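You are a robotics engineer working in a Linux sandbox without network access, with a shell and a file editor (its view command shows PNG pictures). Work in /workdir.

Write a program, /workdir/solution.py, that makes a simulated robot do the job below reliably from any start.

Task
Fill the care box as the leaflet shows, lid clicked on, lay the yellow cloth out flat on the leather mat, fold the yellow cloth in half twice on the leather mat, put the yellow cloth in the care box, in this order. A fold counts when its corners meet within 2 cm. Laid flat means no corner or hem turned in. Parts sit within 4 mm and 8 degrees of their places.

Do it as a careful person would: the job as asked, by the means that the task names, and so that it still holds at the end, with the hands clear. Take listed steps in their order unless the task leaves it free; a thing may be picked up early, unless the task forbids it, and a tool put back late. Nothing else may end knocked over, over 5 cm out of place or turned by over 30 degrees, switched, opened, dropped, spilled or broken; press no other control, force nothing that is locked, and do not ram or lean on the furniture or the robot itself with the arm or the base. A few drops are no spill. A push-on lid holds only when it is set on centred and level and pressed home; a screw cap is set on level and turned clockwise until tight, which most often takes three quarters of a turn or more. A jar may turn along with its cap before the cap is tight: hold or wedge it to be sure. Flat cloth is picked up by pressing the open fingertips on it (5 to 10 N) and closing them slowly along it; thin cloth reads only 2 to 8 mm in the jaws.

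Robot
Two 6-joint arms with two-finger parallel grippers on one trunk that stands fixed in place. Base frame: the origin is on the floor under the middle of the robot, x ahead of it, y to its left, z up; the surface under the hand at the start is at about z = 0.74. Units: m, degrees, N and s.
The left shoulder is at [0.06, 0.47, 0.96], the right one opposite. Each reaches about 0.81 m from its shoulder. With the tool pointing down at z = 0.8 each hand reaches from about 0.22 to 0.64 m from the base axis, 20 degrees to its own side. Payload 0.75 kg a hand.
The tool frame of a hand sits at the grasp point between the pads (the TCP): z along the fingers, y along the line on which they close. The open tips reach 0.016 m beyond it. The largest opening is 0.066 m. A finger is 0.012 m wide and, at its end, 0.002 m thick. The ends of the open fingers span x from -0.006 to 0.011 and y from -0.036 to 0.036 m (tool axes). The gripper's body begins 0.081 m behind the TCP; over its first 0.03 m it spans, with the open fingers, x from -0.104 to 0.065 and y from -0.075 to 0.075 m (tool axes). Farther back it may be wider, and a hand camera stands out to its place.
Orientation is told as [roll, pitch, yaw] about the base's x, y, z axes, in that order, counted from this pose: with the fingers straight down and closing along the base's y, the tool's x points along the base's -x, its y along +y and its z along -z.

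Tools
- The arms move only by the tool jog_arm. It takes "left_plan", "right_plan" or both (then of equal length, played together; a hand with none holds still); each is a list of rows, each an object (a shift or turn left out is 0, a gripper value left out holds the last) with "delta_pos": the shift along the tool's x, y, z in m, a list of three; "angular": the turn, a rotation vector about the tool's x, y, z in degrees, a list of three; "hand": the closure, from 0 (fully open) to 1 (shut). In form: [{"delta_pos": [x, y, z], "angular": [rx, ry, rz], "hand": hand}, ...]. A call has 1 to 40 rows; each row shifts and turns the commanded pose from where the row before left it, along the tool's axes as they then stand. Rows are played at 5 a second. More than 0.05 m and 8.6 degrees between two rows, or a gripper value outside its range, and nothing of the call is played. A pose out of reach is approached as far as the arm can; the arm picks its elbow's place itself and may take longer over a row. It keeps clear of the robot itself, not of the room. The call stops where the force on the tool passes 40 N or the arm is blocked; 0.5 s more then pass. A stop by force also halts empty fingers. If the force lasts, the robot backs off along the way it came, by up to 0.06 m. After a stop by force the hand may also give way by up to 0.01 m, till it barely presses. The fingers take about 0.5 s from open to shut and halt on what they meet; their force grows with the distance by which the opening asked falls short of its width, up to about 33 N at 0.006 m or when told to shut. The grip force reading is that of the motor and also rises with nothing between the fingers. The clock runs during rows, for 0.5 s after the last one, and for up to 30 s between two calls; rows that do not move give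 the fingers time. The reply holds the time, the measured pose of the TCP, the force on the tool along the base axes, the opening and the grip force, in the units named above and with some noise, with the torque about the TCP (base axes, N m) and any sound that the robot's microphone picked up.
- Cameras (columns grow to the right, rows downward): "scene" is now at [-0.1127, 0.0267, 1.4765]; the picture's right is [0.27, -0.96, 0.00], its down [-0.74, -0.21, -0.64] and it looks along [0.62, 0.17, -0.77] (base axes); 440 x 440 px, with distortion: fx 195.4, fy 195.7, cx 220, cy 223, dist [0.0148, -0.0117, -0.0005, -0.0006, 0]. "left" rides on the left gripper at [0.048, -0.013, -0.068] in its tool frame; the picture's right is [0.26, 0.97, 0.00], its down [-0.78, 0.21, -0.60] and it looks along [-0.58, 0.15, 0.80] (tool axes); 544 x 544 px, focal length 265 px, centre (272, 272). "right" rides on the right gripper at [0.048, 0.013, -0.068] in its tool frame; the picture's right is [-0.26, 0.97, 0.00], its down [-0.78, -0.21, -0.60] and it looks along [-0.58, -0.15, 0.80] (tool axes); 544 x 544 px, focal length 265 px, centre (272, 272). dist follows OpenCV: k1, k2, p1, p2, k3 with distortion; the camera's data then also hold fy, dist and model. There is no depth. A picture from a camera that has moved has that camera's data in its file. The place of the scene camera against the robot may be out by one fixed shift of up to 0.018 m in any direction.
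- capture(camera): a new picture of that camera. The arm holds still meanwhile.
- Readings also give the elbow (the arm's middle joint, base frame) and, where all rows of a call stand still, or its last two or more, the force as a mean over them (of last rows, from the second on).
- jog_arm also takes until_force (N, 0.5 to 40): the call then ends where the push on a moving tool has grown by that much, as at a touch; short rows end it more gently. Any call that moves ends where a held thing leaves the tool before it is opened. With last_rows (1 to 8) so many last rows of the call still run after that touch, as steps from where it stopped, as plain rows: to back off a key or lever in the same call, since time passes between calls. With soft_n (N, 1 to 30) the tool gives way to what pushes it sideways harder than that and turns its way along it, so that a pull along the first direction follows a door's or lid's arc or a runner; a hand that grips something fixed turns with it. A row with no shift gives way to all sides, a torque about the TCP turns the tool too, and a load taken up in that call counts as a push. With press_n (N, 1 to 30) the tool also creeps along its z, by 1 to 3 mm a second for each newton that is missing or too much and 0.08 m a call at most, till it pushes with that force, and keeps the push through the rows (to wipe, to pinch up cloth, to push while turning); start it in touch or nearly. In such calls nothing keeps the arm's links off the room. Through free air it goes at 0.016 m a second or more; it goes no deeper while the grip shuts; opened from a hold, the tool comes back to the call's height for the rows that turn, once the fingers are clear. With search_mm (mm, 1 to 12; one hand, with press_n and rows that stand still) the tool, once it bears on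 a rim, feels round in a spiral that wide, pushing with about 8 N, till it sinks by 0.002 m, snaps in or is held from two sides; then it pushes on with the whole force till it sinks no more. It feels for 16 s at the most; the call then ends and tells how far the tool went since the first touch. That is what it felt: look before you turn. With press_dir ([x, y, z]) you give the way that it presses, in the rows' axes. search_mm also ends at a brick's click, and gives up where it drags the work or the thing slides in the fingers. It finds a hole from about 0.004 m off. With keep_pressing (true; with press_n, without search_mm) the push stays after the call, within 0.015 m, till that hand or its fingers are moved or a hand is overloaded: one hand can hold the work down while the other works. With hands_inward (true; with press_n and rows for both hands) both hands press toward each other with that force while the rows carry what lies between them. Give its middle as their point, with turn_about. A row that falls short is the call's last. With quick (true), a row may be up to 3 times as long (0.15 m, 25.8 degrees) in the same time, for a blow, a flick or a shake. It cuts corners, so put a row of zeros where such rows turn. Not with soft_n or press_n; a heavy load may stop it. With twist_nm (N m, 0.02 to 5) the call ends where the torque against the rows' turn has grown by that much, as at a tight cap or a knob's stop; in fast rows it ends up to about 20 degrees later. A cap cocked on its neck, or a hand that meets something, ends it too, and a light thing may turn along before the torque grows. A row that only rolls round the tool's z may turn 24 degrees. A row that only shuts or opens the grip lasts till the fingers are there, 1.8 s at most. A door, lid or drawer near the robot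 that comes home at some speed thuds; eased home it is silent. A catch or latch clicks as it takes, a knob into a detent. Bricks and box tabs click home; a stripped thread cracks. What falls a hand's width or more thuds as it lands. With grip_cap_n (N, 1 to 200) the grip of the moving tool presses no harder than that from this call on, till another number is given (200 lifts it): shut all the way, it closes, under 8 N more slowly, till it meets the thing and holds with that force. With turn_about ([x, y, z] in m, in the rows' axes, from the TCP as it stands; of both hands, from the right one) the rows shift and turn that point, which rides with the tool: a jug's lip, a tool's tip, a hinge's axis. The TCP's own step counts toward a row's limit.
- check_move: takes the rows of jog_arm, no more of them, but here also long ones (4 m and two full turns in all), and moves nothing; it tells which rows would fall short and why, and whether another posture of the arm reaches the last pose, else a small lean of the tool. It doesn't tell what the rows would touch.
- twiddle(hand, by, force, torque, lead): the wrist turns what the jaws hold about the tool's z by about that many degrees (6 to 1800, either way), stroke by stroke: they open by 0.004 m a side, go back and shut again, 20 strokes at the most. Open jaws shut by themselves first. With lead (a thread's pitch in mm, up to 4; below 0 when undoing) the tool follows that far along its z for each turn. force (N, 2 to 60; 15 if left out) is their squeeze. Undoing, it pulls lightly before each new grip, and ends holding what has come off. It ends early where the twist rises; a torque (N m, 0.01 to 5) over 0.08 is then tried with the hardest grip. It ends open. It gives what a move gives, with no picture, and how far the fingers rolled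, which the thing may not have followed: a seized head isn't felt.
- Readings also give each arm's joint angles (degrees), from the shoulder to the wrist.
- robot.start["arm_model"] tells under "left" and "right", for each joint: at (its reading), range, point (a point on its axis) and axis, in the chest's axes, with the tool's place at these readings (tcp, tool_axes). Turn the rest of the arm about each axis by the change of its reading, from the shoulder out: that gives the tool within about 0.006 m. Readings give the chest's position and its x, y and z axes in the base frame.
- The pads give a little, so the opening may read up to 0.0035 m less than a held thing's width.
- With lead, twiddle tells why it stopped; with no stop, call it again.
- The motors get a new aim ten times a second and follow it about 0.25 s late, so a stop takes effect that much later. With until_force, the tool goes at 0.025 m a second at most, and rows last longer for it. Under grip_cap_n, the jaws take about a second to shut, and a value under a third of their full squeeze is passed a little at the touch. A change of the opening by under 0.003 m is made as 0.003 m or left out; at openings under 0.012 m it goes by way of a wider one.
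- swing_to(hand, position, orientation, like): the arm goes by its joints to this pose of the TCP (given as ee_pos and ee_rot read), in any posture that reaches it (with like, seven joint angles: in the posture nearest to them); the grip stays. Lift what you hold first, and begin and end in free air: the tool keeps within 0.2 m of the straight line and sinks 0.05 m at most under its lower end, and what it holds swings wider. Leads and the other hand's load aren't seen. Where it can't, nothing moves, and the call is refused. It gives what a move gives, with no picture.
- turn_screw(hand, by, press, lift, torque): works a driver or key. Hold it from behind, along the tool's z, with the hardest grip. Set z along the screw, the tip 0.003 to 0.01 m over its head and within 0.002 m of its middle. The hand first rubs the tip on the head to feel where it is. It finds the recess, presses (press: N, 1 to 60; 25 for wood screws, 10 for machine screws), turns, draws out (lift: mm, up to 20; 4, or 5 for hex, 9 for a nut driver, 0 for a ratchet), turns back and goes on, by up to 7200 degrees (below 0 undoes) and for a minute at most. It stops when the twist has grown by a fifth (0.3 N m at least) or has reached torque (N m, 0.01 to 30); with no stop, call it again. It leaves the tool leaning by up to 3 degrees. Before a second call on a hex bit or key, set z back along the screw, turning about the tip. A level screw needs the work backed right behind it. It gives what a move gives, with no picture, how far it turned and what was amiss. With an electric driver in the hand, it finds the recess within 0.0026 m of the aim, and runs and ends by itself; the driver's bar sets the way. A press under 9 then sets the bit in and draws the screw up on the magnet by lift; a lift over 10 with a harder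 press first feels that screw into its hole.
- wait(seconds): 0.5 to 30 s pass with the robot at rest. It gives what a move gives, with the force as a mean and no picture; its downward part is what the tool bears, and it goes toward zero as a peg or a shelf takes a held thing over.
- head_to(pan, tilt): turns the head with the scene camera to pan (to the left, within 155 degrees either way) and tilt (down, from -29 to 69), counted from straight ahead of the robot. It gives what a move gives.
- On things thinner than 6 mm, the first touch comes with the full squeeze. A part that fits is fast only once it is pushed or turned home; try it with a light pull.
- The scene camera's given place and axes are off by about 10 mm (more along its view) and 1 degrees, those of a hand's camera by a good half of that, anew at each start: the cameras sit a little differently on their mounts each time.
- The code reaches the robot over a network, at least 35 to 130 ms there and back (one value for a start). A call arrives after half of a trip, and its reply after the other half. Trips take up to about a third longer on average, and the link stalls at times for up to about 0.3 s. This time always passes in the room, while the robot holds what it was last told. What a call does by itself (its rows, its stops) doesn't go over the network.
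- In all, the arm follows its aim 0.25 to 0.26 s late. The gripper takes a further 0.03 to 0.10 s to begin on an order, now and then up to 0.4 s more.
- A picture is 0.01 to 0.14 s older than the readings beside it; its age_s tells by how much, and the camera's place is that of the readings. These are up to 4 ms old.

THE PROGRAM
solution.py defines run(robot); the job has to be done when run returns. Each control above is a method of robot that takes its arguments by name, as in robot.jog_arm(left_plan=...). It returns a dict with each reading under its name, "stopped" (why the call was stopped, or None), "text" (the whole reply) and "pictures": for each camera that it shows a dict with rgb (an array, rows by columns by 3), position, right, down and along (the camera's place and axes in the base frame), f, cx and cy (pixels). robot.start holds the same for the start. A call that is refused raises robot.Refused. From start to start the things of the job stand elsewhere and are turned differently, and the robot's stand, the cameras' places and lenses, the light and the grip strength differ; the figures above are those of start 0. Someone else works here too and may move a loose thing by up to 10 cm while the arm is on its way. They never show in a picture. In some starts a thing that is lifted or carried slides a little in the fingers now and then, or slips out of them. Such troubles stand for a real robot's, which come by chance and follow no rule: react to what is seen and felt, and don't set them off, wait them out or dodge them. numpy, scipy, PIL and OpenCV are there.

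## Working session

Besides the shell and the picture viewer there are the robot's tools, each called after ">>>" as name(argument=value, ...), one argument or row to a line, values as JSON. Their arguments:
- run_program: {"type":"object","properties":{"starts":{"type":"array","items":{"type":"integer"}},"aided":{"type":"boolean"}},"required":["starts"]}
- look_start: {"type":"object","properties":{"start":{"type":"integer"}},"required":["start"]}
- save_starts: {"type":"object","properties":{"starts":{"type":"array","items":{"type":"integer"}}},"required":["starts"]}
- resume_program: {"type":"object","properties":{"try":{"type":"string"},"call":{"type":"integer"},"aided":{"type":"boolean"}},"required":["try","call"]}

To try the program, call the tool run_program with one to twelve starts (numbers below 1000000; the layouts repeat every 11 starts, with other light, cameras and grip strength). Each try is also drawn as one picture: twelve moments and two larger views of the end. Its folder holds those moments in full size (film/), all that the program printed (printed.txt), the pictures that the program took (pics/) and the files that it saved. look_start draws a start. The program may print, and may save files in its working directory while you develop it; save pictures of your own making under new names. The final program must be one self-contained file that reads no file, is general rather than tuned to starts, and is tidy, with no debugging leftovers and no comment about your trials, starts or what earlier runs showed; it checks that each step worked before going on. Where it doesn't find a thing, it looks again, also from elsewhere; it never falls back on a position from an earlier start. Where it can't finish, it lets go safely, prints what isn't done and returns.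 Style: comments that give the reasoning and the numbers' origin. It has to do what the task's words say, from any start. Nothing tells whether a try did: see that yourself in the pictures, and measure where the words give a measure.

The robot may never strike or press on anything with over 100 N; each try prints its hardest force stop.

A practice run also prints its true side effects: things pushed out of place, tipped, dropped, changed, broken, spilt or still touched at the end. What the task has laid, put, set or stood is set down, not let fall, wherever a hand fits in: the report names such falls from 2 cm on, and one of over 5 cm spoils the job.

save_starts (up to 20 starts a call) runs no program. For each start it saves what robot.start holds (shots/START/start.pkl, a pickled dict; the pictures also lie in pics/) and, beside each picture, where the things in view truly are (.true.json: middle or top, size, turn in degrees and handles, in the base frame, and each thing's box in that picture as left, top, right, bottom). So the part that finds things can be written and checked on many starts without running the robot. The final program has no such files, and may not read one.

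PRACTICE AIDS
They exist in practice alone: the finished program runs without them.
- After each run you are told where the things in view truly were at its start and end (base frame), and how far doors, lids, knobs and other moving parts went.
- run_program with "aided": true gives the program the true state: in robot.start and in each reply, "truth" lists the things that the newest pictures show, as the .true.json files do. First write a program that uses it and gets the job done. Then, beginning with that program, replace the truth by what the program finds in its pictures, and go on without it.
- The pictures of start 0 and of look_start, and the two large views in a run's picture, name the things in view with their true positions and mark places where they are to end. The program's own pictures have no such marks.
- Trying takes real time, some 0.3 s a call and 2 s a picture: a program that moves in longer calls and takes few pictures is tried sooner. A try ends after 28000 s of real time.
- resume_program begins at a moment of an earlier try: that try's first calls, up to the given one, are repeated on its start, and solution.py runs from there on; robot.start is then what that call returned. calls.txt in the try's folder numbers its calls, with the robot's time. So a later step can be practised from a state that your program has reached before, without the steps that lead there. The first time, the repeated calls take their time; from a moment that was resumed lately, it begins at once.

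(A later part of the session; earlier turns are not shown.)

```bash
cd /workdir; cat src/a_geometry.py src/b_motion.py
```

```text
import cv2
import numpy as np
from scipy import ndimage
from scipy.optimize import least_squares
from scipy.spatial.transform import Rotation

# ----------------------------------------------------------------------------
# Geometry helpers.  Lengths are metres, angles degrees unless a name says rad.
# ----------------------------------------------------------------------------
UP = np.array([0.0, 0.0, 1.0])
FINGERS_DOWN = np.diag([-1.0, 1.0, -1.0])      # tool axes at roll, pitch, yaw = 0
HANDS = ("left", "right")
TIP = 0.016                                    # fingertips beyond the TCP
MAX_OPEN = 0.066


class Trouble(Exception):
    """A step cannot be finished."""


def rot(vec_rad):
    """Rotation matrix of a rotation vector."""
    x, y, z = vec_rad
    angle = np.sqrt(x * x + y * y + z * z)
    if angle < 1e-12:
        return np.eye(3)
    k = np.array([[0, -z, y], [z, 0, -x], [-y, x, 0]]) / angle
    return np.eye(3) + np.sin(angle) * k + (1 - np.cos(angle)) * k @ k


def rot_vec(matrix):
    return Rotation.from_matrix(matrix).as_rotvec()


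def about_z(deg):
    c, s = np.cos(np.radians(deg)), np.sin(np.radians(deg))
    return np.array([[c, -s, 0], [s, c, 0], [0, 0, 1.0]])


def about_y(deg):
    c, s = np.cos(np.radians(deg)), np.sin(np.radians(deg))
    return np.array([[c, 0, s], [0, 1.0, 0], [-s, 0, c]])


def heading(deg):
    """Level unit vector."""
    return about_z(deg)[:, 0]


def bearing(vec):
    return np.degrees(np.arctan2(vec[1], vec[0]))


def wrap(deg, period=360.0):
    return (deg + period / 2) % period - period / 2


def norm(vec):
    return float(np.linalg.norm(vec))


def unit(vec):
    return np.asarray(vec, float) / max(norm(vec), 1e-12)


def at_height(point, z):
    return np.array([point[0], point[1], z])


def attitude(yaw, tilt=0.0, toward=0.0):
    """Tool axes: turned by yaw, then leant so that the fingers point `toward`."""
    return about_z(toward) @ about_y(-tilt) @ about_z(yaw - toward) @ FINGERS_DOWN


def attitude_parts(axes):
    """The inverse of attitude()."""
    tilt = np.degrees(np.arccos(np.clip(-axes[2, 2], -1, 1)))
    toward = bearing(axes[:, 2])
    upright = about_z(toward) @ about_y(tilt) @ about_z(-toward) @ axes
    return bearing(-upright[:, 0]), tilt, toward


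# ----------------------------------------------------------------------------
# Arms
# ----------------------------------------------------------------------------
CLEAR_Z = 0.86       # the TCP, and a part that it holds, pass over all that lies about
PARKED = {"left": np.array([0.33, 0.47, 1.08]), "right": np.array([0.33, -0.42, 1.08])}


class Arm:
    """Closed-form model of one arm, and its true pose against the read one.

    The link sizes are those of robot.start["arm_model"].  The true joint angles
    differ from the read ones by an offset each, and the fingers sit a little off
    the TCP; `offsets` holds these nine numbers, which are fitted to pictures.
    """

    UPPER, UPPER_SKEW = np.hypot(0.06, 0.3), np.degrees(np.arctan2(0.06, 0.3))
    FORE, HAND = 0.3, 0.2
    REACH = 0.588        # shoulder to wrist; straight is 0.606, where the arm is limp

    def __init__(self, side, start):
        self.side = side
        self.sign = -1.0 if side == "left" else 1.0      # the arms mirror each other
        self.shoulder = np.add(start["arm_model"][side]["point"][1], start["chest position"]).round(3)
        self.offsets = np.zeros(9)

    def forward(self, q):
        base = about_z(self.sign * q[0])
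        fore = base @ about_y(q[1] + q[2])
        axes = fore @ about_z(self.sign * q[3]) @ about_y(q[4]) @ about_z(self.sign * q[5])
        elbow = self.shoulder + self.UPPER * (base @ about_y(q[1] + self.UPPER_SKEW))[:, 2]
        return elbow + self.FORE * fore[:, 2] + self.HAND * axes[:, 2], axes

    def stretch(self, pos, axes):
        """Distance from the shoulder to the wrist."""
        return norm(pos - self.HAND * axes[:, 2] - self.shoulder)

    def inverse(self, pos, axes):
        """Joint angles with the elbow up and the wrist bent down."""
        wrist = pos - self.HAND * axes[:, 2] - self.shoulder
        a, b = self.UPPER, self.FORE
        bend = np.arccos(np.clip((wrist @ wrist - a * a - b * b) / (2 * a * b), -1, 1))
        upper = np.degrees(np.arctan2(np.hypot(wrist[0], wrist[1]), wrist[2])
                           - np.arctan2(b * np.sin(bend), a + b * np.cos(bend)))
        bend = np.degrees(bend)
        m = (about_z(bearing(wrist)) @ about_y(upper + bend)).T @ axes
        return np.array([self.sign * bearing(wrist), upper - self.UPPER_SKEW, bend + self.UPPER_SKEW,
                         self.sign * bearing(m[:, 2]), np.degrees(np.arccos(np.clip(m[2, 2], -1, 1))),
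                         self.sign * bearing([-m[2, 0], m[2, 1]])])

    def shifted(self, pos, axes, by):
        """The pose after each joint has turned `by` further."""
        q = self.inverse(pos, axes)
        (p0, a0), (p1, a1) = self.forward(q), self.forward(q + by)
        return pos + p1 - p0, a1 @ a0.T @ axes

    def true_pose(self, pos, axes):
        pos, axes = self.shifted(pos, axes, self.offsets[:6])
        return pos + axes @ self.offsets[6:], axes

    def read_pose(self, pos, axes):
        return self.shifted(pos - axes @ self.offsets[6:], axes, -self.offsets[:6])

    def outward(self, pos):
        """Bearing of a place from the shoulder."""
        return bearing(np.asarray(pos)[:2] - self.shoulder[:2])

    def reaches(self, pos, axes):
        """Within reach, with some degrees to spare at each wrist joint."""
        q = self.inverse(pos, axes)
        return (0.2 < self.stretch(pos, axes) <= self.REACH and 15 < q[4] < 120
                and abs(q[3]) < 70 and abs(q[5]) < 168)

    def leaning(self, tip, yaw, level=False, least=0.0, most=70.0):
        """The most upright tool axes that bring the fingertips to `tip`.

        With `level` the hand leans about its closing line only, so that both
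        fingertips are equally high.
        """
        toward = self.outward(tip)
        if level:
            toward = yaw if abs(wrap(yaw - toward)) <= 90 else yaw + 180
        for tilt in np.arange(least, most + 0.1, 1.0):
            axes = attitude(yaw, tilt, toward)
            if self.stretch(tip - TIP * axes[:, 2], axes) <= self.REACH:
                break
        return axes


class Body:
    """Moves the hands between true poses.

    jog_arm takes steps from the commanded pose, so that pose is tracked here.
    Each joint's command leads the way it goes by its friction (`lead`, -1 to 1),
    and carries a `trim` for what the readings show to be left over.
    """

    def __init__(self, robot):
        self.robot = robot
        self.state = robot.start
        self.arms = {h: Arm(h, robot.start) for h in HANDS}
        self.command, self.aim, self.trim, self.lead, self.angles = {}, {}, {}, {}, {}
        for hand in HANDS:
            self.resync(hand)

    def reading(self, hand):
        turn = Rotation.from_euler("xyz", self.state[hand + "_ee_rot"], degrees=True)
        return np.array(self.state[hand + "_ee_pos"]), turn.as_matrix() @ FINGERS_DOWN

    def pose(self, hand):
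        return self.arms[hand].true_pose(*self.reading(hand))

    def fingertips(self, hand):
        pos, axes = self.pose(hand)
        return pos + TIP * axes[:, 2]

    def width(self, hand):
        return self.state[hand + "_width"]

    def resync(self, hand):
        """After a stop or a press the command stands about where the tool does."""
        self.command[hand] = self.reading(hand)
        self.aim[hand] = self.pose(hand)
        self.angles[hand] = self.arms[hand].inverse(*self.reading(hand))
        self.trim[hand], self.lead[hand] = np.zeros(6), np.zeros(6)

    def line(self, hand, start, goal, step, turn=7.0, count=None):
        """Poses along a straight line; the roll goes the way the wrist can turn."""
        arm, ends = self.arms[hand], []
        for pos, axes in (start, goal):
            yaw, tilt, toward = attitude_parts(axes)
            out = arm.outward(pos - arm.HAND * axes[:, 2])
            ends.append(np.r_[pos, out + wrap(yaw - out), tilt * heading(toward)[:2]])
        gap = ends[1] - ends[0]
        count = count or int(np.ceil(max(norm(gap[:3]) / step, norm(gap[3:]) / turn, 1)))
        points = [ends[0] + gap * k / count for k in range(1, count + 1)]
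        return [(v[:3], attitude(v[3], norm(v[4:]), bearing(v[4:]))) for v in points]

    def rows(self, hand, poses):
        """jog_arm rows for true poses; advances the tracked command."""
        arm, trim, rows = self.arms[hand], self.trim[hand], []
        for pos, axes in poses:
            self.aim[hand] = (pos, axes)
            pos, axes = arm.read_pose(pos, axes)
            angles = arm.inverse(pos, axes) + trim
            self.lead[hand] = np.clip(self.lead[hand] + wrap(angles - self.angles[hand]) / 0.2, -1, 1)
            self.angles[hand] = angles
            # The shoulder's friction and sag grow with the load, so with the reach.
            out = norm((pos - arm.shoulder)[:2])
            friction = np.array([0.08, 0.1 + 1.1 * out, 0.2, 0.15, 0.15, 0.05])
            sag = np.array([0, max(2.4 * out - 0.55, 0), 0, 0, 0, 0])
            pos, axes = arm.shifted(pos, axes, trim + self.lead[hand] * friction - sag)
            beyond = arm.stretch(pos, axes) - 0.600      # a command out of reach would be lost
            if beyond > 0:
                pos = pos - beyond * unit(pos - arm.HAND * axes[:, 2] - arm.shoulder)
            last_pos, last_axes = self.command[hand]
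            shift, turn = last_axes.T @ (pos - last_pos), rot_vec(last_axes.T @ axes)
            shift *= min(1.0, 0.049 / max(norm(shift), 1e-9))         # a row's limits
            turn *= min(1.0, np.radians(8.4) / max(norm(turn), 1e-9))
            self.command[hand] = (last_pos + last_axes @ shift, last_axes @ rot(turn))
            rows.append({"delta_pos": shift.tolist(), "angular": np.degrees(turn).tolist()})
        return rows

    def play(self, plans, **options):
        """Plays rows for one or both hands.  Returns why it was stopped, if it was."""
        count = max(len(rows) for rows in plans.values())
        for first in range(0, count, 40):
            size = min(40, count - first)
            call = {h + "_plan": (rows[first:first + size] + [{}] * size)[:size] for h, rows in plans.items()}
            self.state = self.robot.jog_arm(**call, **options)
            if self.state["stopped"]:
                break
        for hand in plans:
            lost = norm(self.command[hand][0] - self.reading(hand)[0]) > 0.04
            if self.state["stopped"] or "press_n" in options or lost:
                self.resync(hand)
        return self.state["stopped"]

    def move(self, hand, *way, step=0.04, opening=None, **options):
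        """Moves one hand through (position, axes) way points."""
        poses = []
        for pos, axes in way:
            start = poses[-1] if poses else self.aim[hand]
            poses += self.line(hand, start, (np.asarray(pos, float), axes), step)
        rows = self.rows(hand, poses)
        if opening is not None:
            rows[0]["hand"] = 1 - opening / MAX_OPEN
        return self.play({hand: rows}, **options)

    def shift(self, hand, by, **options):
        pos, axes = self.aim[hand]
        return self.move(hand, (pos + by, axes), **options)

    def move_both(self, *way, step=0.03, **options):
        """Moves both hands in step through {hand: (position, axes)} way points."""
        poses, last = {h: [] for h in HANDS}, dict(self.aim)
        for goal in way:
            goal = {h: (np.asarray(goal[h][0], float), goal[h][1]) for h in HANDS}
            count = max(len(self.line(h, last[h], goal[h], step)) for h in HANDS)
            for hand in HANDS:
                poses[hand] += self.line(hand, last[hand], goal[hand], step, count=count)
            last = goal
        return self.play({h: self.rows(h, poses[h]) for h in HANDS}, **options)

    def settle(self, *hands, within=0.0015, tries=4):
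        """Trims the command until the hands are read at their aims."""
        for _ in range(tries):
            plans = {}
            for hand in hands:
                arm, (pos, axes), (now, now_axes) = self.arms[hand], self.aim[hand], self.pose(hand)
                if norm(pos - now) > within or norm(rot_vec(axes @ now_axes.T)) > 7 * within:
                    miss = wrap(arm.inverse(pos, axes) - arm.inverse(now, now_axes))
                    self.trim[hand] = np.clip(self.trim[hand] + 0.8 * miss, -4, 4)
                    plans[hand] = self.rows(hand, [self.aim[hand]])
            if not plans:
                return
            self.play(plans)

    def set_opening(self, hands, opening, rows=1, **options):
        plans = {}
        for hand in hands:
            widths = np.linspace(self.width(hand), opening, rows + 1)[1:]
            plans[hand] = [{"hand": float(np.clip(1 - w / MAX_OPEN, 0, 1))} for w in widths]
        return self.play(plans, **options)

    def travel(self, hand, pos, axes, **options):
        """Goes to a pose by way of a height that clears everything on the table."""
        (now, now_axes), way = self.aim[hand], []
        if norm((pos - now)[:2]) > 0.03 or norm(rot_vec(now_axes.T @ axes)) > 0.3:
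            if now[2] < CLEAR_Z - 0.01:
                way.append((at_height(now, CLEAR_Z), now_axes))
            if pos[2] < CLEAR_Z - 0.01:
                way.append((at_height(pos, CLEAR_Z), axes))
        return self.move(hand, *way, (pos, axes), **options)

    def park(self, *hands):
        """Takes the hands out of the scene camera's view of the table."""
        plans = {}
        for hand in hands or HANDS:
            (now, now_axes), goal = self.aim[hand], (PARKED[hand], attitude(0))
            if norm(now - goal[0]) > 0.03:
                above = (at_height(now, max(now[2], CLEAR_Z + 0.04)), now_axes)
                plans[hand] = self.rows(hand, self.line(hand, self.aim[hand], above, 0.04)
                                        + self.line(hand, above, goal, 0.045))
        if plans:
            self.play(plans)
```

```bash
cd /workdir; cat src/c_vision.py src/d_things.py
```

```text
# ----------------------------------------------------------------------------
# Pictures
# ----------------------------------------------------------------------------
def soft(x):
    """A smooth step from 0 to 1 around x = 0."""
    return 0.5 + 0.5 * np.tanh(0.5 * x)


def sample(image, pixels):
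    """Image values at an (n, m, 2) or (n, 2) array of pixel positions; 0 outside."""
    grid = np.clip(pixels, -9, 9999).astype(np.float32)
    if grid.ndim == 2:
        return cv2.remap(image, grid[None], None, cv2.INTER_LINEAR)[0]
    return cv2.remap(image, grid, None, cv2.INTER_LINEAR)


def picture_pose(picture):
    u, _, vt = np.linalg.svd(np.stack([picture["right"], picture["down"], picture["along"]], 1))
    return np.array(picture["position"], float), u @ vt


class Camera:
    """What is learnt about one camera: its mounting error and its colour cast."""

    def __init__(self, picture, arm=None, tool=None):
        self.arm = arm
        self.error = np.zeros(6)            # turn (rad) and shift; in tool axes for a hand camera
        self.grey = None                    # the bare table's two colour ratios and brightness
        if arm:
            pos, axes = picture_pose(picture)
            self.mount = tool[1].T @ (pos - tool[0]), tool[1].T @ axes

    def in_tool(self):
        return self.mount[0] + self.error[3:], rot(self.error[:3]) @ self.mount[1]


class View:
    """One picture, with its geometry and with soft masks of what its pixels show."""

    def __init__(self, picture, camera):
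        self.camera, self.picture = camera, picture
        self.rgb = picture["rgb"].astype(np.float32)
        self.told = picture_pose(picture)
        if camera.arm:                      # the tool's read pose at the moment of the picture
            axes = self.told[1] @ camera.mount[1].T
            self.told = self.told[0] - axes @ camera.mount[0], axes
        smooth = cv2.GaussianBlur(self.rgb, (0, 0), 0.8)
        logs = np.log(smooth + 4)
        # Colour is judged by log(R/G) and log(G/B), which shade hardly changes.
        self.raw = logs[..., 0] - logs[..., 1], logs[..., 1] - logs[..., 2], smooth.mean(2)
        self.locate()
        self.masks = {}

    def locate(self):
        """Places the camera by the calibration as it now stands."""
        camera = self.camera
        if camera.arm:
            self.tool = camera.arm.true_pose(*self.told)
            pos, axes = camera.in_tool()
            self.pos, self.axes = self.tool[0] + self.tool[1] @ pos, self.tool[1] @ axes
        else:
            self.pos, self.axes = self.told[0] + camera.error[3:], rot(camera.error[:3]) @ self.told[1]

    def pixels(self, local):
        """Pixel positions of points given in the camera's axes."""
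        p = self.picture
        depth = np.maximum(local[..., 2], 1e-3)
        x, y = local[..., 0] / depth, local[..., 1] / depth
        if p.get("dist") is not None:
            k1, k2, p1, p2, k3 = p["dist"]
            r2 = np.minimum(x * x + y * y, 3.0)
            gain = 1 + r2 * (k1 + r2 * (k2 + r2 * k3))
            x, y = (x * gain + 2 * p1 * x * y + p2 * (r2 + 2 * x * x),
                    y * gain + 2 * p2 * x * y + p1 * (r2 + 2 * y * y))
        # The given centre counts from the picture's corner, arrays from a pixel's middle.
        return np.stack([p["f"] * x + p["cx"] - 0.5, p.get("fy", p["f"]) * y + p["cy"] - 0.5], -1)

    def project(self, points):
        return self.pixels((points - self.pos) @ self.axes)

    def inside(self, pixels, margin=3):
        height, width = self.rgb.shape[:2]
        return ((pixels >= margin) & (pixels < np.array([width, height]) - margin)).all(-1)

    def flatten(self, image, area, z):
        """The image as seen from straight above, for things at height z."""
        return sample(image, self.project(area.points(z)))

    def mask(self, name):
        """0 to 1 for each pixel.  The colours are measured against the bare table:

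                      log(R/G)  log(G/B)
            mat         0.33      0.18
            box         0.18      0.35
            cloth       0.22      0.9 and more (0.5 where it shines)
            brush       0.6       0.4
        """
        if name not in self.masks:
            red, yellow = self.raw[0] - self.camera.grey[0], self.raw[1] - self.camera.grey[1]
            light = self.raw[2] / self.camera.grey[2]
            rust = red - 0.5 * yellow
            lit = soft((light - 0.27) / 0.025)
            self.masks[name] = np.float32({
                "dark": lambda: 1 - soft((light - 0.33) / 0.025),
                "light": lambda: np.log(light + 0.05),
                "grey": lambda: soft((0.09 - abs(red)) / 0.02) * soft((0.13 - abs(yellow)) / 0.03)
                * soft((light - 0.42) / 0.03),
                "mat": lambda: lit * soft((rust - 0.12) / 0.025) * soft((red - 0.15) / 0.03),
                "wood": lambda: lit * soft((yellow - 0.19) / 0.03) * soft((0.75 - yellow) / 0.05)
                * soft((0.12 - rust) / 0.025),
                "cloth": lambda: soft((light - 0.17) / 0.02) * soft((yellow - red - 0.26) / 0.06),
                "brush": lambda: lit * soft((red - 0.46) / 0.03) * soft((rust - 0.2) / 0.03),
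            }[name]())
        return self.masks[name]

    def across(self, points, tangents, outward):
        """Pixel positions of edge points, the edge's normals there, and which are in view."""
        at = self.project(points)
        along = self.project(points + 0.0005 * tangents) - at
        normals = along[:, ::-1] * [1, -1] / (np.linalg.norm(along, axis=1)[:, None] + 1e-9)
        normals *= np.sign(((self.project(points + 0.0005 * outward) - at) * normals).sum(1))[:, None]
        return at, normals, self.inside(at) & ((points - self.pos) @ self.axes[:, 2] > 0.02)

    def edge_search(self, at, normals, reach, inner, outer, image=None, sign=0):
        """Looks along each normal for the sharpest step from mask `inner` to mask `outer`.

        The step is one of colour, or with `sign` a rise (1) or fall (-1) of `image`.
        Returns where it is, and its strength (0 for none).
        """
        steps = np.arange(-reach - 4, reach + 4.01, 0.5)
        line = at[:, None] + steps[None, :, None] * normals[:, None]
        k = np.arange(8, len(steps) - 8)
        a, b = sample(inner, line), sample(outer, line)
        fits = (a[:, k - 4] + a[:, k - 7]) * (b[:, k + 4] + b[:, k + 7]) / 4
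        values = sample(self.rgb if image is None else image, line)
        rise = values[:, k + 1] - values[:, k - 1]
        rise = sign * rise if sign else np.linalg.norm(rise, axis=2)
        score = np.where(fits > 0.4, fits * rise, 0)
        best, rows = score.argmax(1), np.arange(len(at))
        strength = np.where((best > 0) & (best < len(k) - 1), np.maximum(score[rows, best], 0), 0)
        best = np.clip(best, 1, len(k) - 2)
        before, peak, after = (rise[rows, best + d] for d in (-1, 0, 1))
        between = np.clip(0.5 * (before - after) / np.minimum(before - 2 * peak + after, -1e-6), -1, 1)
        return at + (steps[k][best] + 0.5 * between)[:, None] * normals, strength


class Area:
    """A rectangle of the table as a pixel grid: rows run along x, columns along y."""

    def __init__(self, low, high, cell):
        self.low, self.cell = np.array(low[:2], float), cell
        self.shape = tuple(int(round((high[i] - low[i]) / cell)) + 1 for i in (0, 1))

    @classmethod
    def around(cls, point, radius, cell):
        return cls(np.subtract(point[:2], radius), np.add(point[:2], radius), cell)

    def points(self, z):
        rows, cols = np.indices(self.shape)
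        return np.stack([self.low[0] + rows * self.cell, self.low[1] + cols * self.cell, 0.0 * rows + z], -1)

    def place(self, row, col):
        return self.low + self.cell * np.stack([row, col], -1)

    def look_up(self, image, points):
        return sample(image, ((np.asarray(points)[..., :2] - self.low) / self.cell)[..., ::-1])

    def best_match(self, image, template, radius, yaws):
        """Score, place and yaw at which template(x, y) agrees best with the image."""
        half = int(np.ceil(radius / self.cell))
        x, y = (np.indices((2 * half + 1,) * 2) - half) * self.cell
        best = (-np.inf, None, None)
        for yaw in yaws:
            c, s = heading(yaw)[:2]
            kernel = template(c * x + s * y, c * y - s * x).astype(np.float32)
            score = cv2.filter2D(image, -1, kernel, borderType=cv2.BORDER_CONSTANT)
            row, col = np.unravel_index(score.argmax(), score.shape)
            if score[row, col] > best[0]:
                best = (float(score[row, col]), self.place(row, col), yaw)
        return best


def block_template(length, width, margin):
    """Scores 1 for a filled rectangle with an empty margin."""
    def template(x, y):
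        beyond = np.maximum(abs(x) - length / 2, abs(y) - width / 2)
        filled, rim = beyond <= 0, (beyond > 0.2 * margin) & (beyond <= margin)
        return filled / filled.sum() - 0.7 * rim / rim.sum()
    return template


def rectangle(centre, size, z, spacing):
    """Points on a rectangle's sides, with their outward normals."""
    points, normals = [], []
    for normal in np.array([[1, 0], [-1, 0], [0, 1], [0, -1]]):
        side = abs(normal[::-1])
        half = side @ size / 2 - 0.004
        for s in np.linspace(-half, half, int(2 * half / spacing) + 2):
            points.append([*(np.add(centre, normal * size / 2) + s * side), z])
            normals.append([*normal, 0])
    return np.array(points), np.array(normals, float)


def circle(centre, radius, z, count):
    angles = np.linspace(0, 2 * np.pi, count, endpoint=False)
    normals = np.stack([np.cos(angles), np.sin(angles), 0 * angles], 1)
    return at_height(centre, z) + radius * normals, normals


def solve(values, prior, spread, terms, scale, rounds=4):
    """Robust Gauss-Newton fit.  Each term is (indices of the values it uses, residual function)."""
    values = np.array(values, float)
    for _ in range(rounds):
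        matrix, pull = np.diag(1 / spread ** 2), (prior - values) / spread ** 2
        for used, residual in terms:
            now, slopes = residual(values), []
            for i in used:
                nudged = values.copy()
                nudged[i] += 1e-4 * spread[i]
                slopes.append((residual(nudged) - now) / (1e-4 * spread[i]))
            slopes = np.array(slopes)
            weighted = slopes / (1 + (now / scale) ** 2)
            matrix[np.ix_(used, used)] += weighted @ slopes.T
            pull[used] -= weighted @ now
        values += np.linalg.solve(matrix, pull)
    return values


# ----------------------------------------------------------------------------
# The things of the job.  Sizes were measured in close pictures.
# ----------------------------------------------------------------------------
TABLE_Z = 0.74                                 # as told; refined by the survey
MAT_SIZE, MAT_THICK = np.array([0.39, 0.365]), 0.002
BOX_SIZE, BOX_HEIGHT, BOX_FLOOR = np.array([0.216, 0.29]), 0.022, 0.004
POCKET, POCKET_RADIUS = np.array([-0.0657, 0.105]), 0.0268       # in the box's own axes
SLOT, SLOT_SIZE = np.array([0.0435, 0.105]), np.array([0.1076, 0.0256])
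TRAY, TRAY_SIZE = np.array([0.0, -0.037]), np.array([0.204, 0.204])

MAT_EDGES = rectangle((0, 0), MAT_SIZE, 0.0, 0.012)
BOX_EDGES = rectangle((0, 0), BOX_SIZE, 0.0, 0.01)
RECESS_EDGES = [np.concatenate(part) for part in zip(
    circle(POCKET, POCKET_RADIUS, 0.0, 32), rectangle(SLOT, SLOT_SIZE, 0.0, 0.008),
    rectangle(TRAY, TRAY_SIZE, 0.0, 0.014))]


def frame(values):
    """Place and axes from x, y, z, yaw and, if given, a small lean about x and y."""
    lean = rot(np.radians([values[4], values[5], 0])) if len(values) > 4 else np.eye(3)
    return np.array(values[:3]), lean @ about_z(values[3])


def placed(values, points):
    pos, axes = frame(values)
    points = np.asarray(points, float)
    if points.shape[-1] == 2:
        points = np.concatenate([points, 0 * points[..., :1]], -1)
    return pos + points @ axes.T


class Edges:
    """Edge points of a thing, in its own axes, and where a picture shows them."""

    def __init__(self, *parts):
        self.points, self.pixels, self.normals = (np.concatenate(p) for p in zip(*parts))

    def misses(self, view, values):
        return ((view.project(placed(values, self.points)) - self.pixels) * self.normals).sum(1)


def trace(view, values, edges, reach, inner, outer, keep=None, least=1e-6, **step):
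    """Finds level edges of a thing near where `values` puts them."""
    points, outward = placed(values, edges[0]), edges[1] @ frame(values)[1].T
    at, normals, seen = view.across(points, np.cross(UP, outward), outward)
    pixels, strength = view.edge_search(at, normals, reach, inner, outer, **step)
    seen &= strength > least
    if keep:                                    # by the side of the edge that the camera is on
        seen &= keep * ((view.pos - points) * outward).sum(1) > 0.002
    return edges[0][seen], pixels[seen], normals[seen]


def mat_edges(view, mat, reach):
    return Edges(trace(view, mat, MAT_EDGES, reach, view.mask("mat"), view.mask("grey")))


def box_edges(view, box, reach):
    """The box's far edges stand against the table; all others are bright top against shade."""
    wood, light = view.mask("wood"), view.mask("light")
    parts = [trace(view, box, BOX_EDGES, reach, wood, view.mask("grey") + view.mask("mat"), keep=-1)]
    if reach <= 8:
        shade = dict(image=light, least=0.03)
        parts += [trace(view, box, BOX_EDGES, min(reach, 4), wood, wood, keep=1, sign=-1, **shade),
                  trace(view, box, RECESS_EDGES, reach, 1 - view.mask("grey"), wood, sign=1, **shade)]
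    return Edges(*parts)


def finger_outline(opening):
    """Three straight edges of each finger as its camera sees them, in tool axes.

    Returns points, tangents, and directions out of the finger.  Fitted to
    pictures of both hands with many camera mountings.
    """
    points, tangents, outward = [], [], []
    for side in (1, -1):
        near, far = np.array([0.0088, opening / 2, TIP]), np.array([-0.0008, opening / 2, TIP])
        for start, way, spots, out in (
                (near, far - near, np.linspace(0.2, 0.8, 6), [0, -1, 1]),
                (far, [-0.361, 0.1, -1], np.linspace(0.003, 0.028, 10), [-1, -1, 0]),
                (near + [0, 0.0028, 0], [0.21, 0.403, -1], np.linspace(0.003, 0.02, 10), [1, 1, 1])):
            for s in spots:
                points.append((start + s * np.array(way)) * [1, side, 1])
                tangents.append(unit(way) * [1, side, 1])
                outward.append(unit(out) * [1, side, 1])
    return np.array(points), np.array(tangents), np.array(outward)
```

```bash
cd /workdir; cat src/e_survey.py src/f_eyes.py src/g_cloth_vision.py
```

```text
# ----------------------------------------------------------------------------
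# Calibration
# ----------------------------------------------------------------------------
TABLE_AREA = Area((0.22, -0.5), (0.72, 0.66), 0.004)


def learn_grey(views):
    """The bare table is the largest and the most colourless of what lies in the area."""
    rows = []
    for view in views:
        values = view.flatten(np.dstack(view.raw), TABLE_AREA, TABLE_Z).reshape(-1, 3)
        rows.append(values[values[:, 2] > 0])
    values = np.concatenate(rows)
    values = values[values[:, 2] > 0.55 * np.percentile(values[:, 2], 90)]
    tint = values[:, 0] + values[:, 1]
    views[0].camera.grey = np.median(values[tint < np.percentile(tint, 10) + 0.12], 0)


def rough_box(view):
    """The box by its outline; of its two ends, the one with the recesses has more shade."""
    area, z = TABLE_AREA, TABLE_Z + BOX_HEIGHT
    wood = view.flatten(view.mask("wood"), area, z - 0.005)
    score, place, yaw = area.best_match(wood, block_template(*BOX_SIZE, 0.025), 0.22, np.arange(0, 180, 3))
    if score < 0.5:
        return None
    light, contrast = view.mask("light"), []
    for turn in (0, 180):
        points = placed([*place, z, yaw + turn], np.stack(np.meshgrid(
            np.linspace(-0.09, 0.09, 30), np.linspace(0.07, 0.13, 12)), -1))
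        contrast.append(np.ptp(np.percentile(sample(light, view.project(points)), [4, 70])))
    return np.array([*place, z, yaw + 180 * np.argmax(contrast), 0, 0])


def rough_mat(view):
    area = TABLE_AREA
    seen = view.flatten(view.mask("mat") - view.mask("grey"), area, TABLE_Z)
    score, place, yaw = area.best_match(seen, block_template(*MAT_SIZE, 0.03), 0.3, np.arange(-30, 31, 2))
    return np.array([*place, TABLE_Z + MAT_THICK, yaw]) if score > 0.5 else None


def finger_pixels(camera, view, error, points):
    pos, axes = camera.mount
    return view.pixels((points - pos - error[3:]) @ (rot(error[:3]) @ axes))


def finger_edges(views):
    """Finds the open fingers' outline: they are all that stays dark in every picture of a hand."""
    camera = views[0].camera
    view = View(dict(views[0].picture, rgb=np.max([v.rgb for v in views], 0)), camera)
    points, tangents, outward = finger_outline(MAX_OPEN)
    dark = np.float32(soft((0.5 - view.raw[2] / camera.grey[2]) / 0.03))
    blurred = cv2.GaussianBlur(dark, (0, 0), 3)

    def fit(error):
        return (sample(blurred, finger_pixels(camera, view, error, points - 0.002 * outward))
                - sample(blurred, finger_pixels(camera, view, error, points + 0.002 * outward))).sum()

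    def misses(error):
        return ((finger_pixels(camera, view, error, edges.points) - edges.pixels) * edges.normals).sum(1)

    steps = np.arange(-0.018, 0.0181, 0.002)
    camera.error = max((np.array([0, 0, 0, x, y, z]) for x in steps for y in steps for z in steps[::2]), key=fit)
    for reach in (10, 6, 3):
        view.locate()
        pos, axes = view.tool
        at, normals, seen = view.across(pos + points @ axes.T, tangents @ axes.T, outward @ axes.T)
        pixels, strength = view.edge_search(at, normals, reach, dark, 1 - dark)
        seen &= strength > 0
        edges = Edges((points[seen], pixels[seen], normals[seen]))
        camera.error = solve(camera.error, np.zeros(6), np.repeat([0.03, 0.02], 3), [(range(6), misses)], 0.2 * reach)
    return misses


def calibrate(cameras, views, mat, box):
    """Fits joint offsets and camera mountings to the edges of the mat, the box and the fingers.

    Returns the mat, the box, and the share of each camera's edge points that fit within a pixel.
    """
    slots = {"left": range(0, 15), "right": range(15, 30), "scene": range(30, 36)}
    on_mat, on_box = range(36, 40), range(40, 46)
    # How far each value may be off, by the robot's description; a pixel's miss weighs 1.
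    hand_spread = [2.0] * 6 + [0.0015, 0.0007, 0.0007] + [0.01] * 3 + [0.006] * 3
    spread = 3 * np.array(2 * hand_spread + [0.02] * 3 + [0.015] * 3
                          + [0.05, 0.05, 0.0005, 5] + [0.05, 0.05, 0.003, 10, 1, 1])
    prior = np.r_[np.zeros(36), mat, box]
    values, finger_terms = prior.copy(), []
    for hand in HANDS:
        at, misses = slots[hand][-6:], finger_edges(views[hand])
        values[at] = cameras[hand].error
        finger_terms.append((at, lambda values, at=at, misses=misses: 3 * misses(values[at])))

    def apply(values, name):
        cameras[name].error = values[slots[name][-6:]]
        if cameras[name].arm:
            cameras[name].arm.offsets = values[slots[name][:9]]

    def picture_term(name, view, reach):
        apply(values, name)
        view.locate()
        of_mat, of_box = mat_edges(view, values[on_mat], reach), box_edges(view, values[on_box], reach)

        def residual(values):
            apply(values, name)
            view.locate()
            return np.r_[of_mat.misses(view, values[on_mat]), of_box.misses(view, values[on_box])]
        return [*slots[name], *on_mat, *on_box], residual

    for reach in (40, 25, 14, 8, 5, 3):
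        terms = {name: [picture_term(name, view, min(reach, 8) if name == "scene" else reach)
                        for view in views[name]] for name in cameras}
        values = solve(values, prior, spread, sum(terms.values(), finger_terms), 0.2 * reach, rounds=3)
    share = {name: np.mean(abs(np.concatenate([f(values) for _, f in terms[name]])) < 1) for name in cameras}
    return values[on_mat], values[on_box], share
class Eyes:
    """Takes pictures and finds the things of the job in them."""

    def __init__(self, body):
        self.body = body
        pictures = body.robot.start["pictures"]
        self.cameras = {h: Camera(pictures[h], body.arms[h], body.reading(h)) for h in HANDS}
        self.cameras["scene"] = Camera(pictures["scene"])
        self.mat = self.box = None

    def shoot(self, name):
        if name in HANDS:                       # the hand creeps on a little after a move
            self.body.play({name: [{}] * 2})
        return View(self.body.robot.capture(camera=name)["pictures"][name], self.cameras[name])

    def overview(self):
        self.body.park()
        return self.shoot("scene")

    def viewpoint(self, hand, target, distance, yaw, tilt=0.0, floor=0.1):
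        """A pose from which the hand camera sees `target` above the fingers, or None."""
        arm = self.body.arms[hand]
        sight = unit([-0.27, -0.07 * arm.sign, 0.96])        # towards the picture's upper middle
        for tilt in np.arange(tilt, 56, 3.0):
            axes = attitude(yaw, tilt, arm.outward(target))
            pos = target - axes @ (distance * sight + self.cameras[hand].in_tool()[0])
            pos[2] = max(pos[2], TABLE_Z + floor)
            if arm.reaches(pos, axes) and pos[0] < 0.6:      # the leaflets stand beyond x = 0.72
                return pos, axes
        return None

    def look(self, hand, target, distance, yaw=None, **limits):
        yaw = self.body.arms[hand].outward(target) if yaw is None else yaw
        pose = self.viewpoint(hand, np.asarray(target, float), distance, yaw, **limits)
        if pose is None:
            return None
        self.body.travel(hand, *pose)
        return self.shoot(hand)

    def survey(self):
        """Calibrates both arms and all cameras on the mat and the box."""
        body = self.body
        body.park()
        body.set_opening(HANDS, MAX_OPEN)
        for pan, tilt in ((12, 53), (16, 50), (8, 56), (20, 55)):
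            body.state = body.robot.head_to(pan=pan, tilt=tilt)
            scene = self.shoot("scene")
            learn_grey([scene])
            mat, box = rough_mat(scene), rough_box(scene)
            if mat is None or box is None:
                continue
            views = {"scene": [scene]}
            for hand, target in (("left", (mat[:3] + box[:3]) / 2), ("right", mat[:3] - [0, 0.08, 0])):
                out = body.arms[hand].outward(target)
                # Each joint has to take well-spread angles for its offset to show.
                found = [self.look(hand, target, distance, out + turn, tilt=lean) for turn, lean, distance in (
                    (-140, 25, 0.3), (-85, -12, 0.22), (-45, 30, 0.3), (0, -12, 0.3), (10, 30, 0.24),
                    (60, 0, 0.2), (95, 30, 0.32), (140, 0, 0.24))]
                views[hand] = [view for view in found if view]
                learn_grey(views[hand])
                body.park()
            again = self.shoot("scene")
            moved = [now is None or norm(now[:2] - then[:2]) > 0.01 or abs(wrap(now[3] - then[3])) > 4
                     for now, then in ((rough_mat(again), mat), (rough_box(again), box))]
            if any(moved):
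                continue
            self.mat, self.box, share = calibrate(self.cameras, views, mat, box)
            for hand in HANDS:
                body.resync(hand)
            if min(share.values()) > 0.7:
                return
        raise Trouble("the mat and the box were not found")

    def fit_box(self, views, box, reaches=(20, 8, 4, 3), spread=(0.05, 0.05, 0.001, 10, 0.5, 0.5)):
        """The box that agrees best with the views, or None if too little of it agrees."""
        prior = np.array([*box[:2], self.mat[2] + BOX_HEIGHT - 0.0015, *box[3:]])
        for reach in reaches:
            found = [(view, box_edges(view, box, reach)) for view in views]

            def misses(values):
                return np.concatenate([edges.misses(view, values) for view, edges in found])
            box = solve(box, prior, 3 * np.array(spread), [(range(6), misses)], 0.2 * reach)
        fits = abs(misses(box)) < 1.2
        return box if fits.sum() > 60 and fits.mean() > 0.6 else None

    def find_box(self):
        """Finds the box in the scene picture and measures it with the left hand's camera."""
        for turn in (0, -60, 60):
            box = rough_box(self.overview())
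            if box is not None:
                view = self.look("left", box[:3], 0.3, self.body.arms["left"].outward(box) + turn)
                box = self.fit_box([view], box) if view else None
            if box is not None:
                self.box = box
                return box
        raise Trouble("the box was not found")


# ----------------------------------------------------------------------------
# Seeing the cloth
# ----------------------------------------------------------------------------
CLOTH_SIDE = 0.30


class Corner:
    """A corner of the cloth: its tip and the directions of its two hems, anticlockwise."""

    def __init__(self, tip, hems, lengths):
        self.tip, self.hems, self.lengths = tip, hems, lengths
        self.inward = unit(hems[0] + hems[1])


def outlines(view, area, z):
    """The cloth's outlines, a point to the millimetre, and where they are truly seen."""
    mask = view.flatten(view.mask("cloth"), area, z)
    hidden = view.flatten(view.mask("dark") * (1 - view.mask("cloth")) - 1, area, z) > -0.5
    hidden = cv2.dilate(cv2.morphologyEx(np.uint8(hidden), cv2.MORPH_OPEN, np.ones((7, 7))), np.ones((7, 7)))
    found = []
    for contour in cv2.findContours(np.uint8(mask > 0.5), cv2.RETR_EXTERNAL, cv2.CHAIN_APPROX_NONE)[0]:
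        if cv2.contourArea(contour) * area.cell ** 2 > 0.03 ** 2:
            cols, rows = contour[::-1, 0].T
            points = ndimage.gaussian_filter1d(area.place(rows, cols), 1.0, axis=0, mode="wrap")
            run = np.r_[0, np.cumsum(np.linalg.norm(np.diff(points, axis=0), axis=1))]
            steps = np.arange(0, run[-1], 0.001)
            points = np.stack([np.interp(steps, run, points[:, i]) for i in (0, 1)], 1)
            if cv2.contourArea(np.float32(points), oriented=True) < 0:
                points = points[::-1]
            found.append((points, area.look_up(hidden, points) == 0))
    return found


def cross(a, b):
    return a[..., 0] * b[..., 1] - a[..., 1] * b[..., 0]


def seen_corners(view, area, z):
    """Sharp, roughly square corners with straight sides in the cloth's outline."""
    corners = []
    for points, seen in outlines(view, area, z):
        ahead, behind = np.roll(points, -14, 0) - points, np.roll(points, 14, 0) - points
        angle = np.degrees(np.arctan2(cross(ahead, behind), (ahead * behind).sum(1))) % 360
        for i in np.flatnonzero((angle == ndimage.minimum_filter1d(angle, 21, mode="wrap")) & (angle < 125)):
            if not seen[np.arange(i - 16, i + 17) % len(points)].all():
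                continue
            lines, lengths = [], []
            for way in (1, -1):
                side = points[(i + way * np.arange(3, 150)) % len(points)]
                middle = side[:20].mean(0)
                along = np.linalg.svd(side[:20] - middle)[2][0]
                along *= np.sign(along @ (middle - points[i]))
                astray = abs(cross(along, side - middle)) > 0.001 + 0.00012 * np.arange(len(side))
                lengths.append(0.003 + 0.001 * np.argmax(np.r_[astray, True]))
                lines.append((middle, along))
            (p, a), (q, b) = lines
            if min(lengths) > 0.018 and 55 < np.degrees(np.arctan2(cross(a, b), a @ b)) < 120:
                tip = p + a * cross(q - p, b) / cross(a, b)
                if norm(tip - points[i]) < 0.004:
                    corners.append(Corner(at_height(tip, z), [at_height(a, 0), at_height(b, 0)], lengths))
    return corners


def crossing(rays):
    """The point nearest to some (origin, direction) rays, and its largest distance from them."""
    across = [np.eye(3) - np.outer(d, d) for _, d in rays]
    point = np.linalg.solve(sum(across) + 1e-9 * np.eye(3), sum(m @ o for m, (o, _) in zip(across, rays)))
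    return point, max(norm(m @ (point - o)) for m, (o, _) in zip(across, rays))
```

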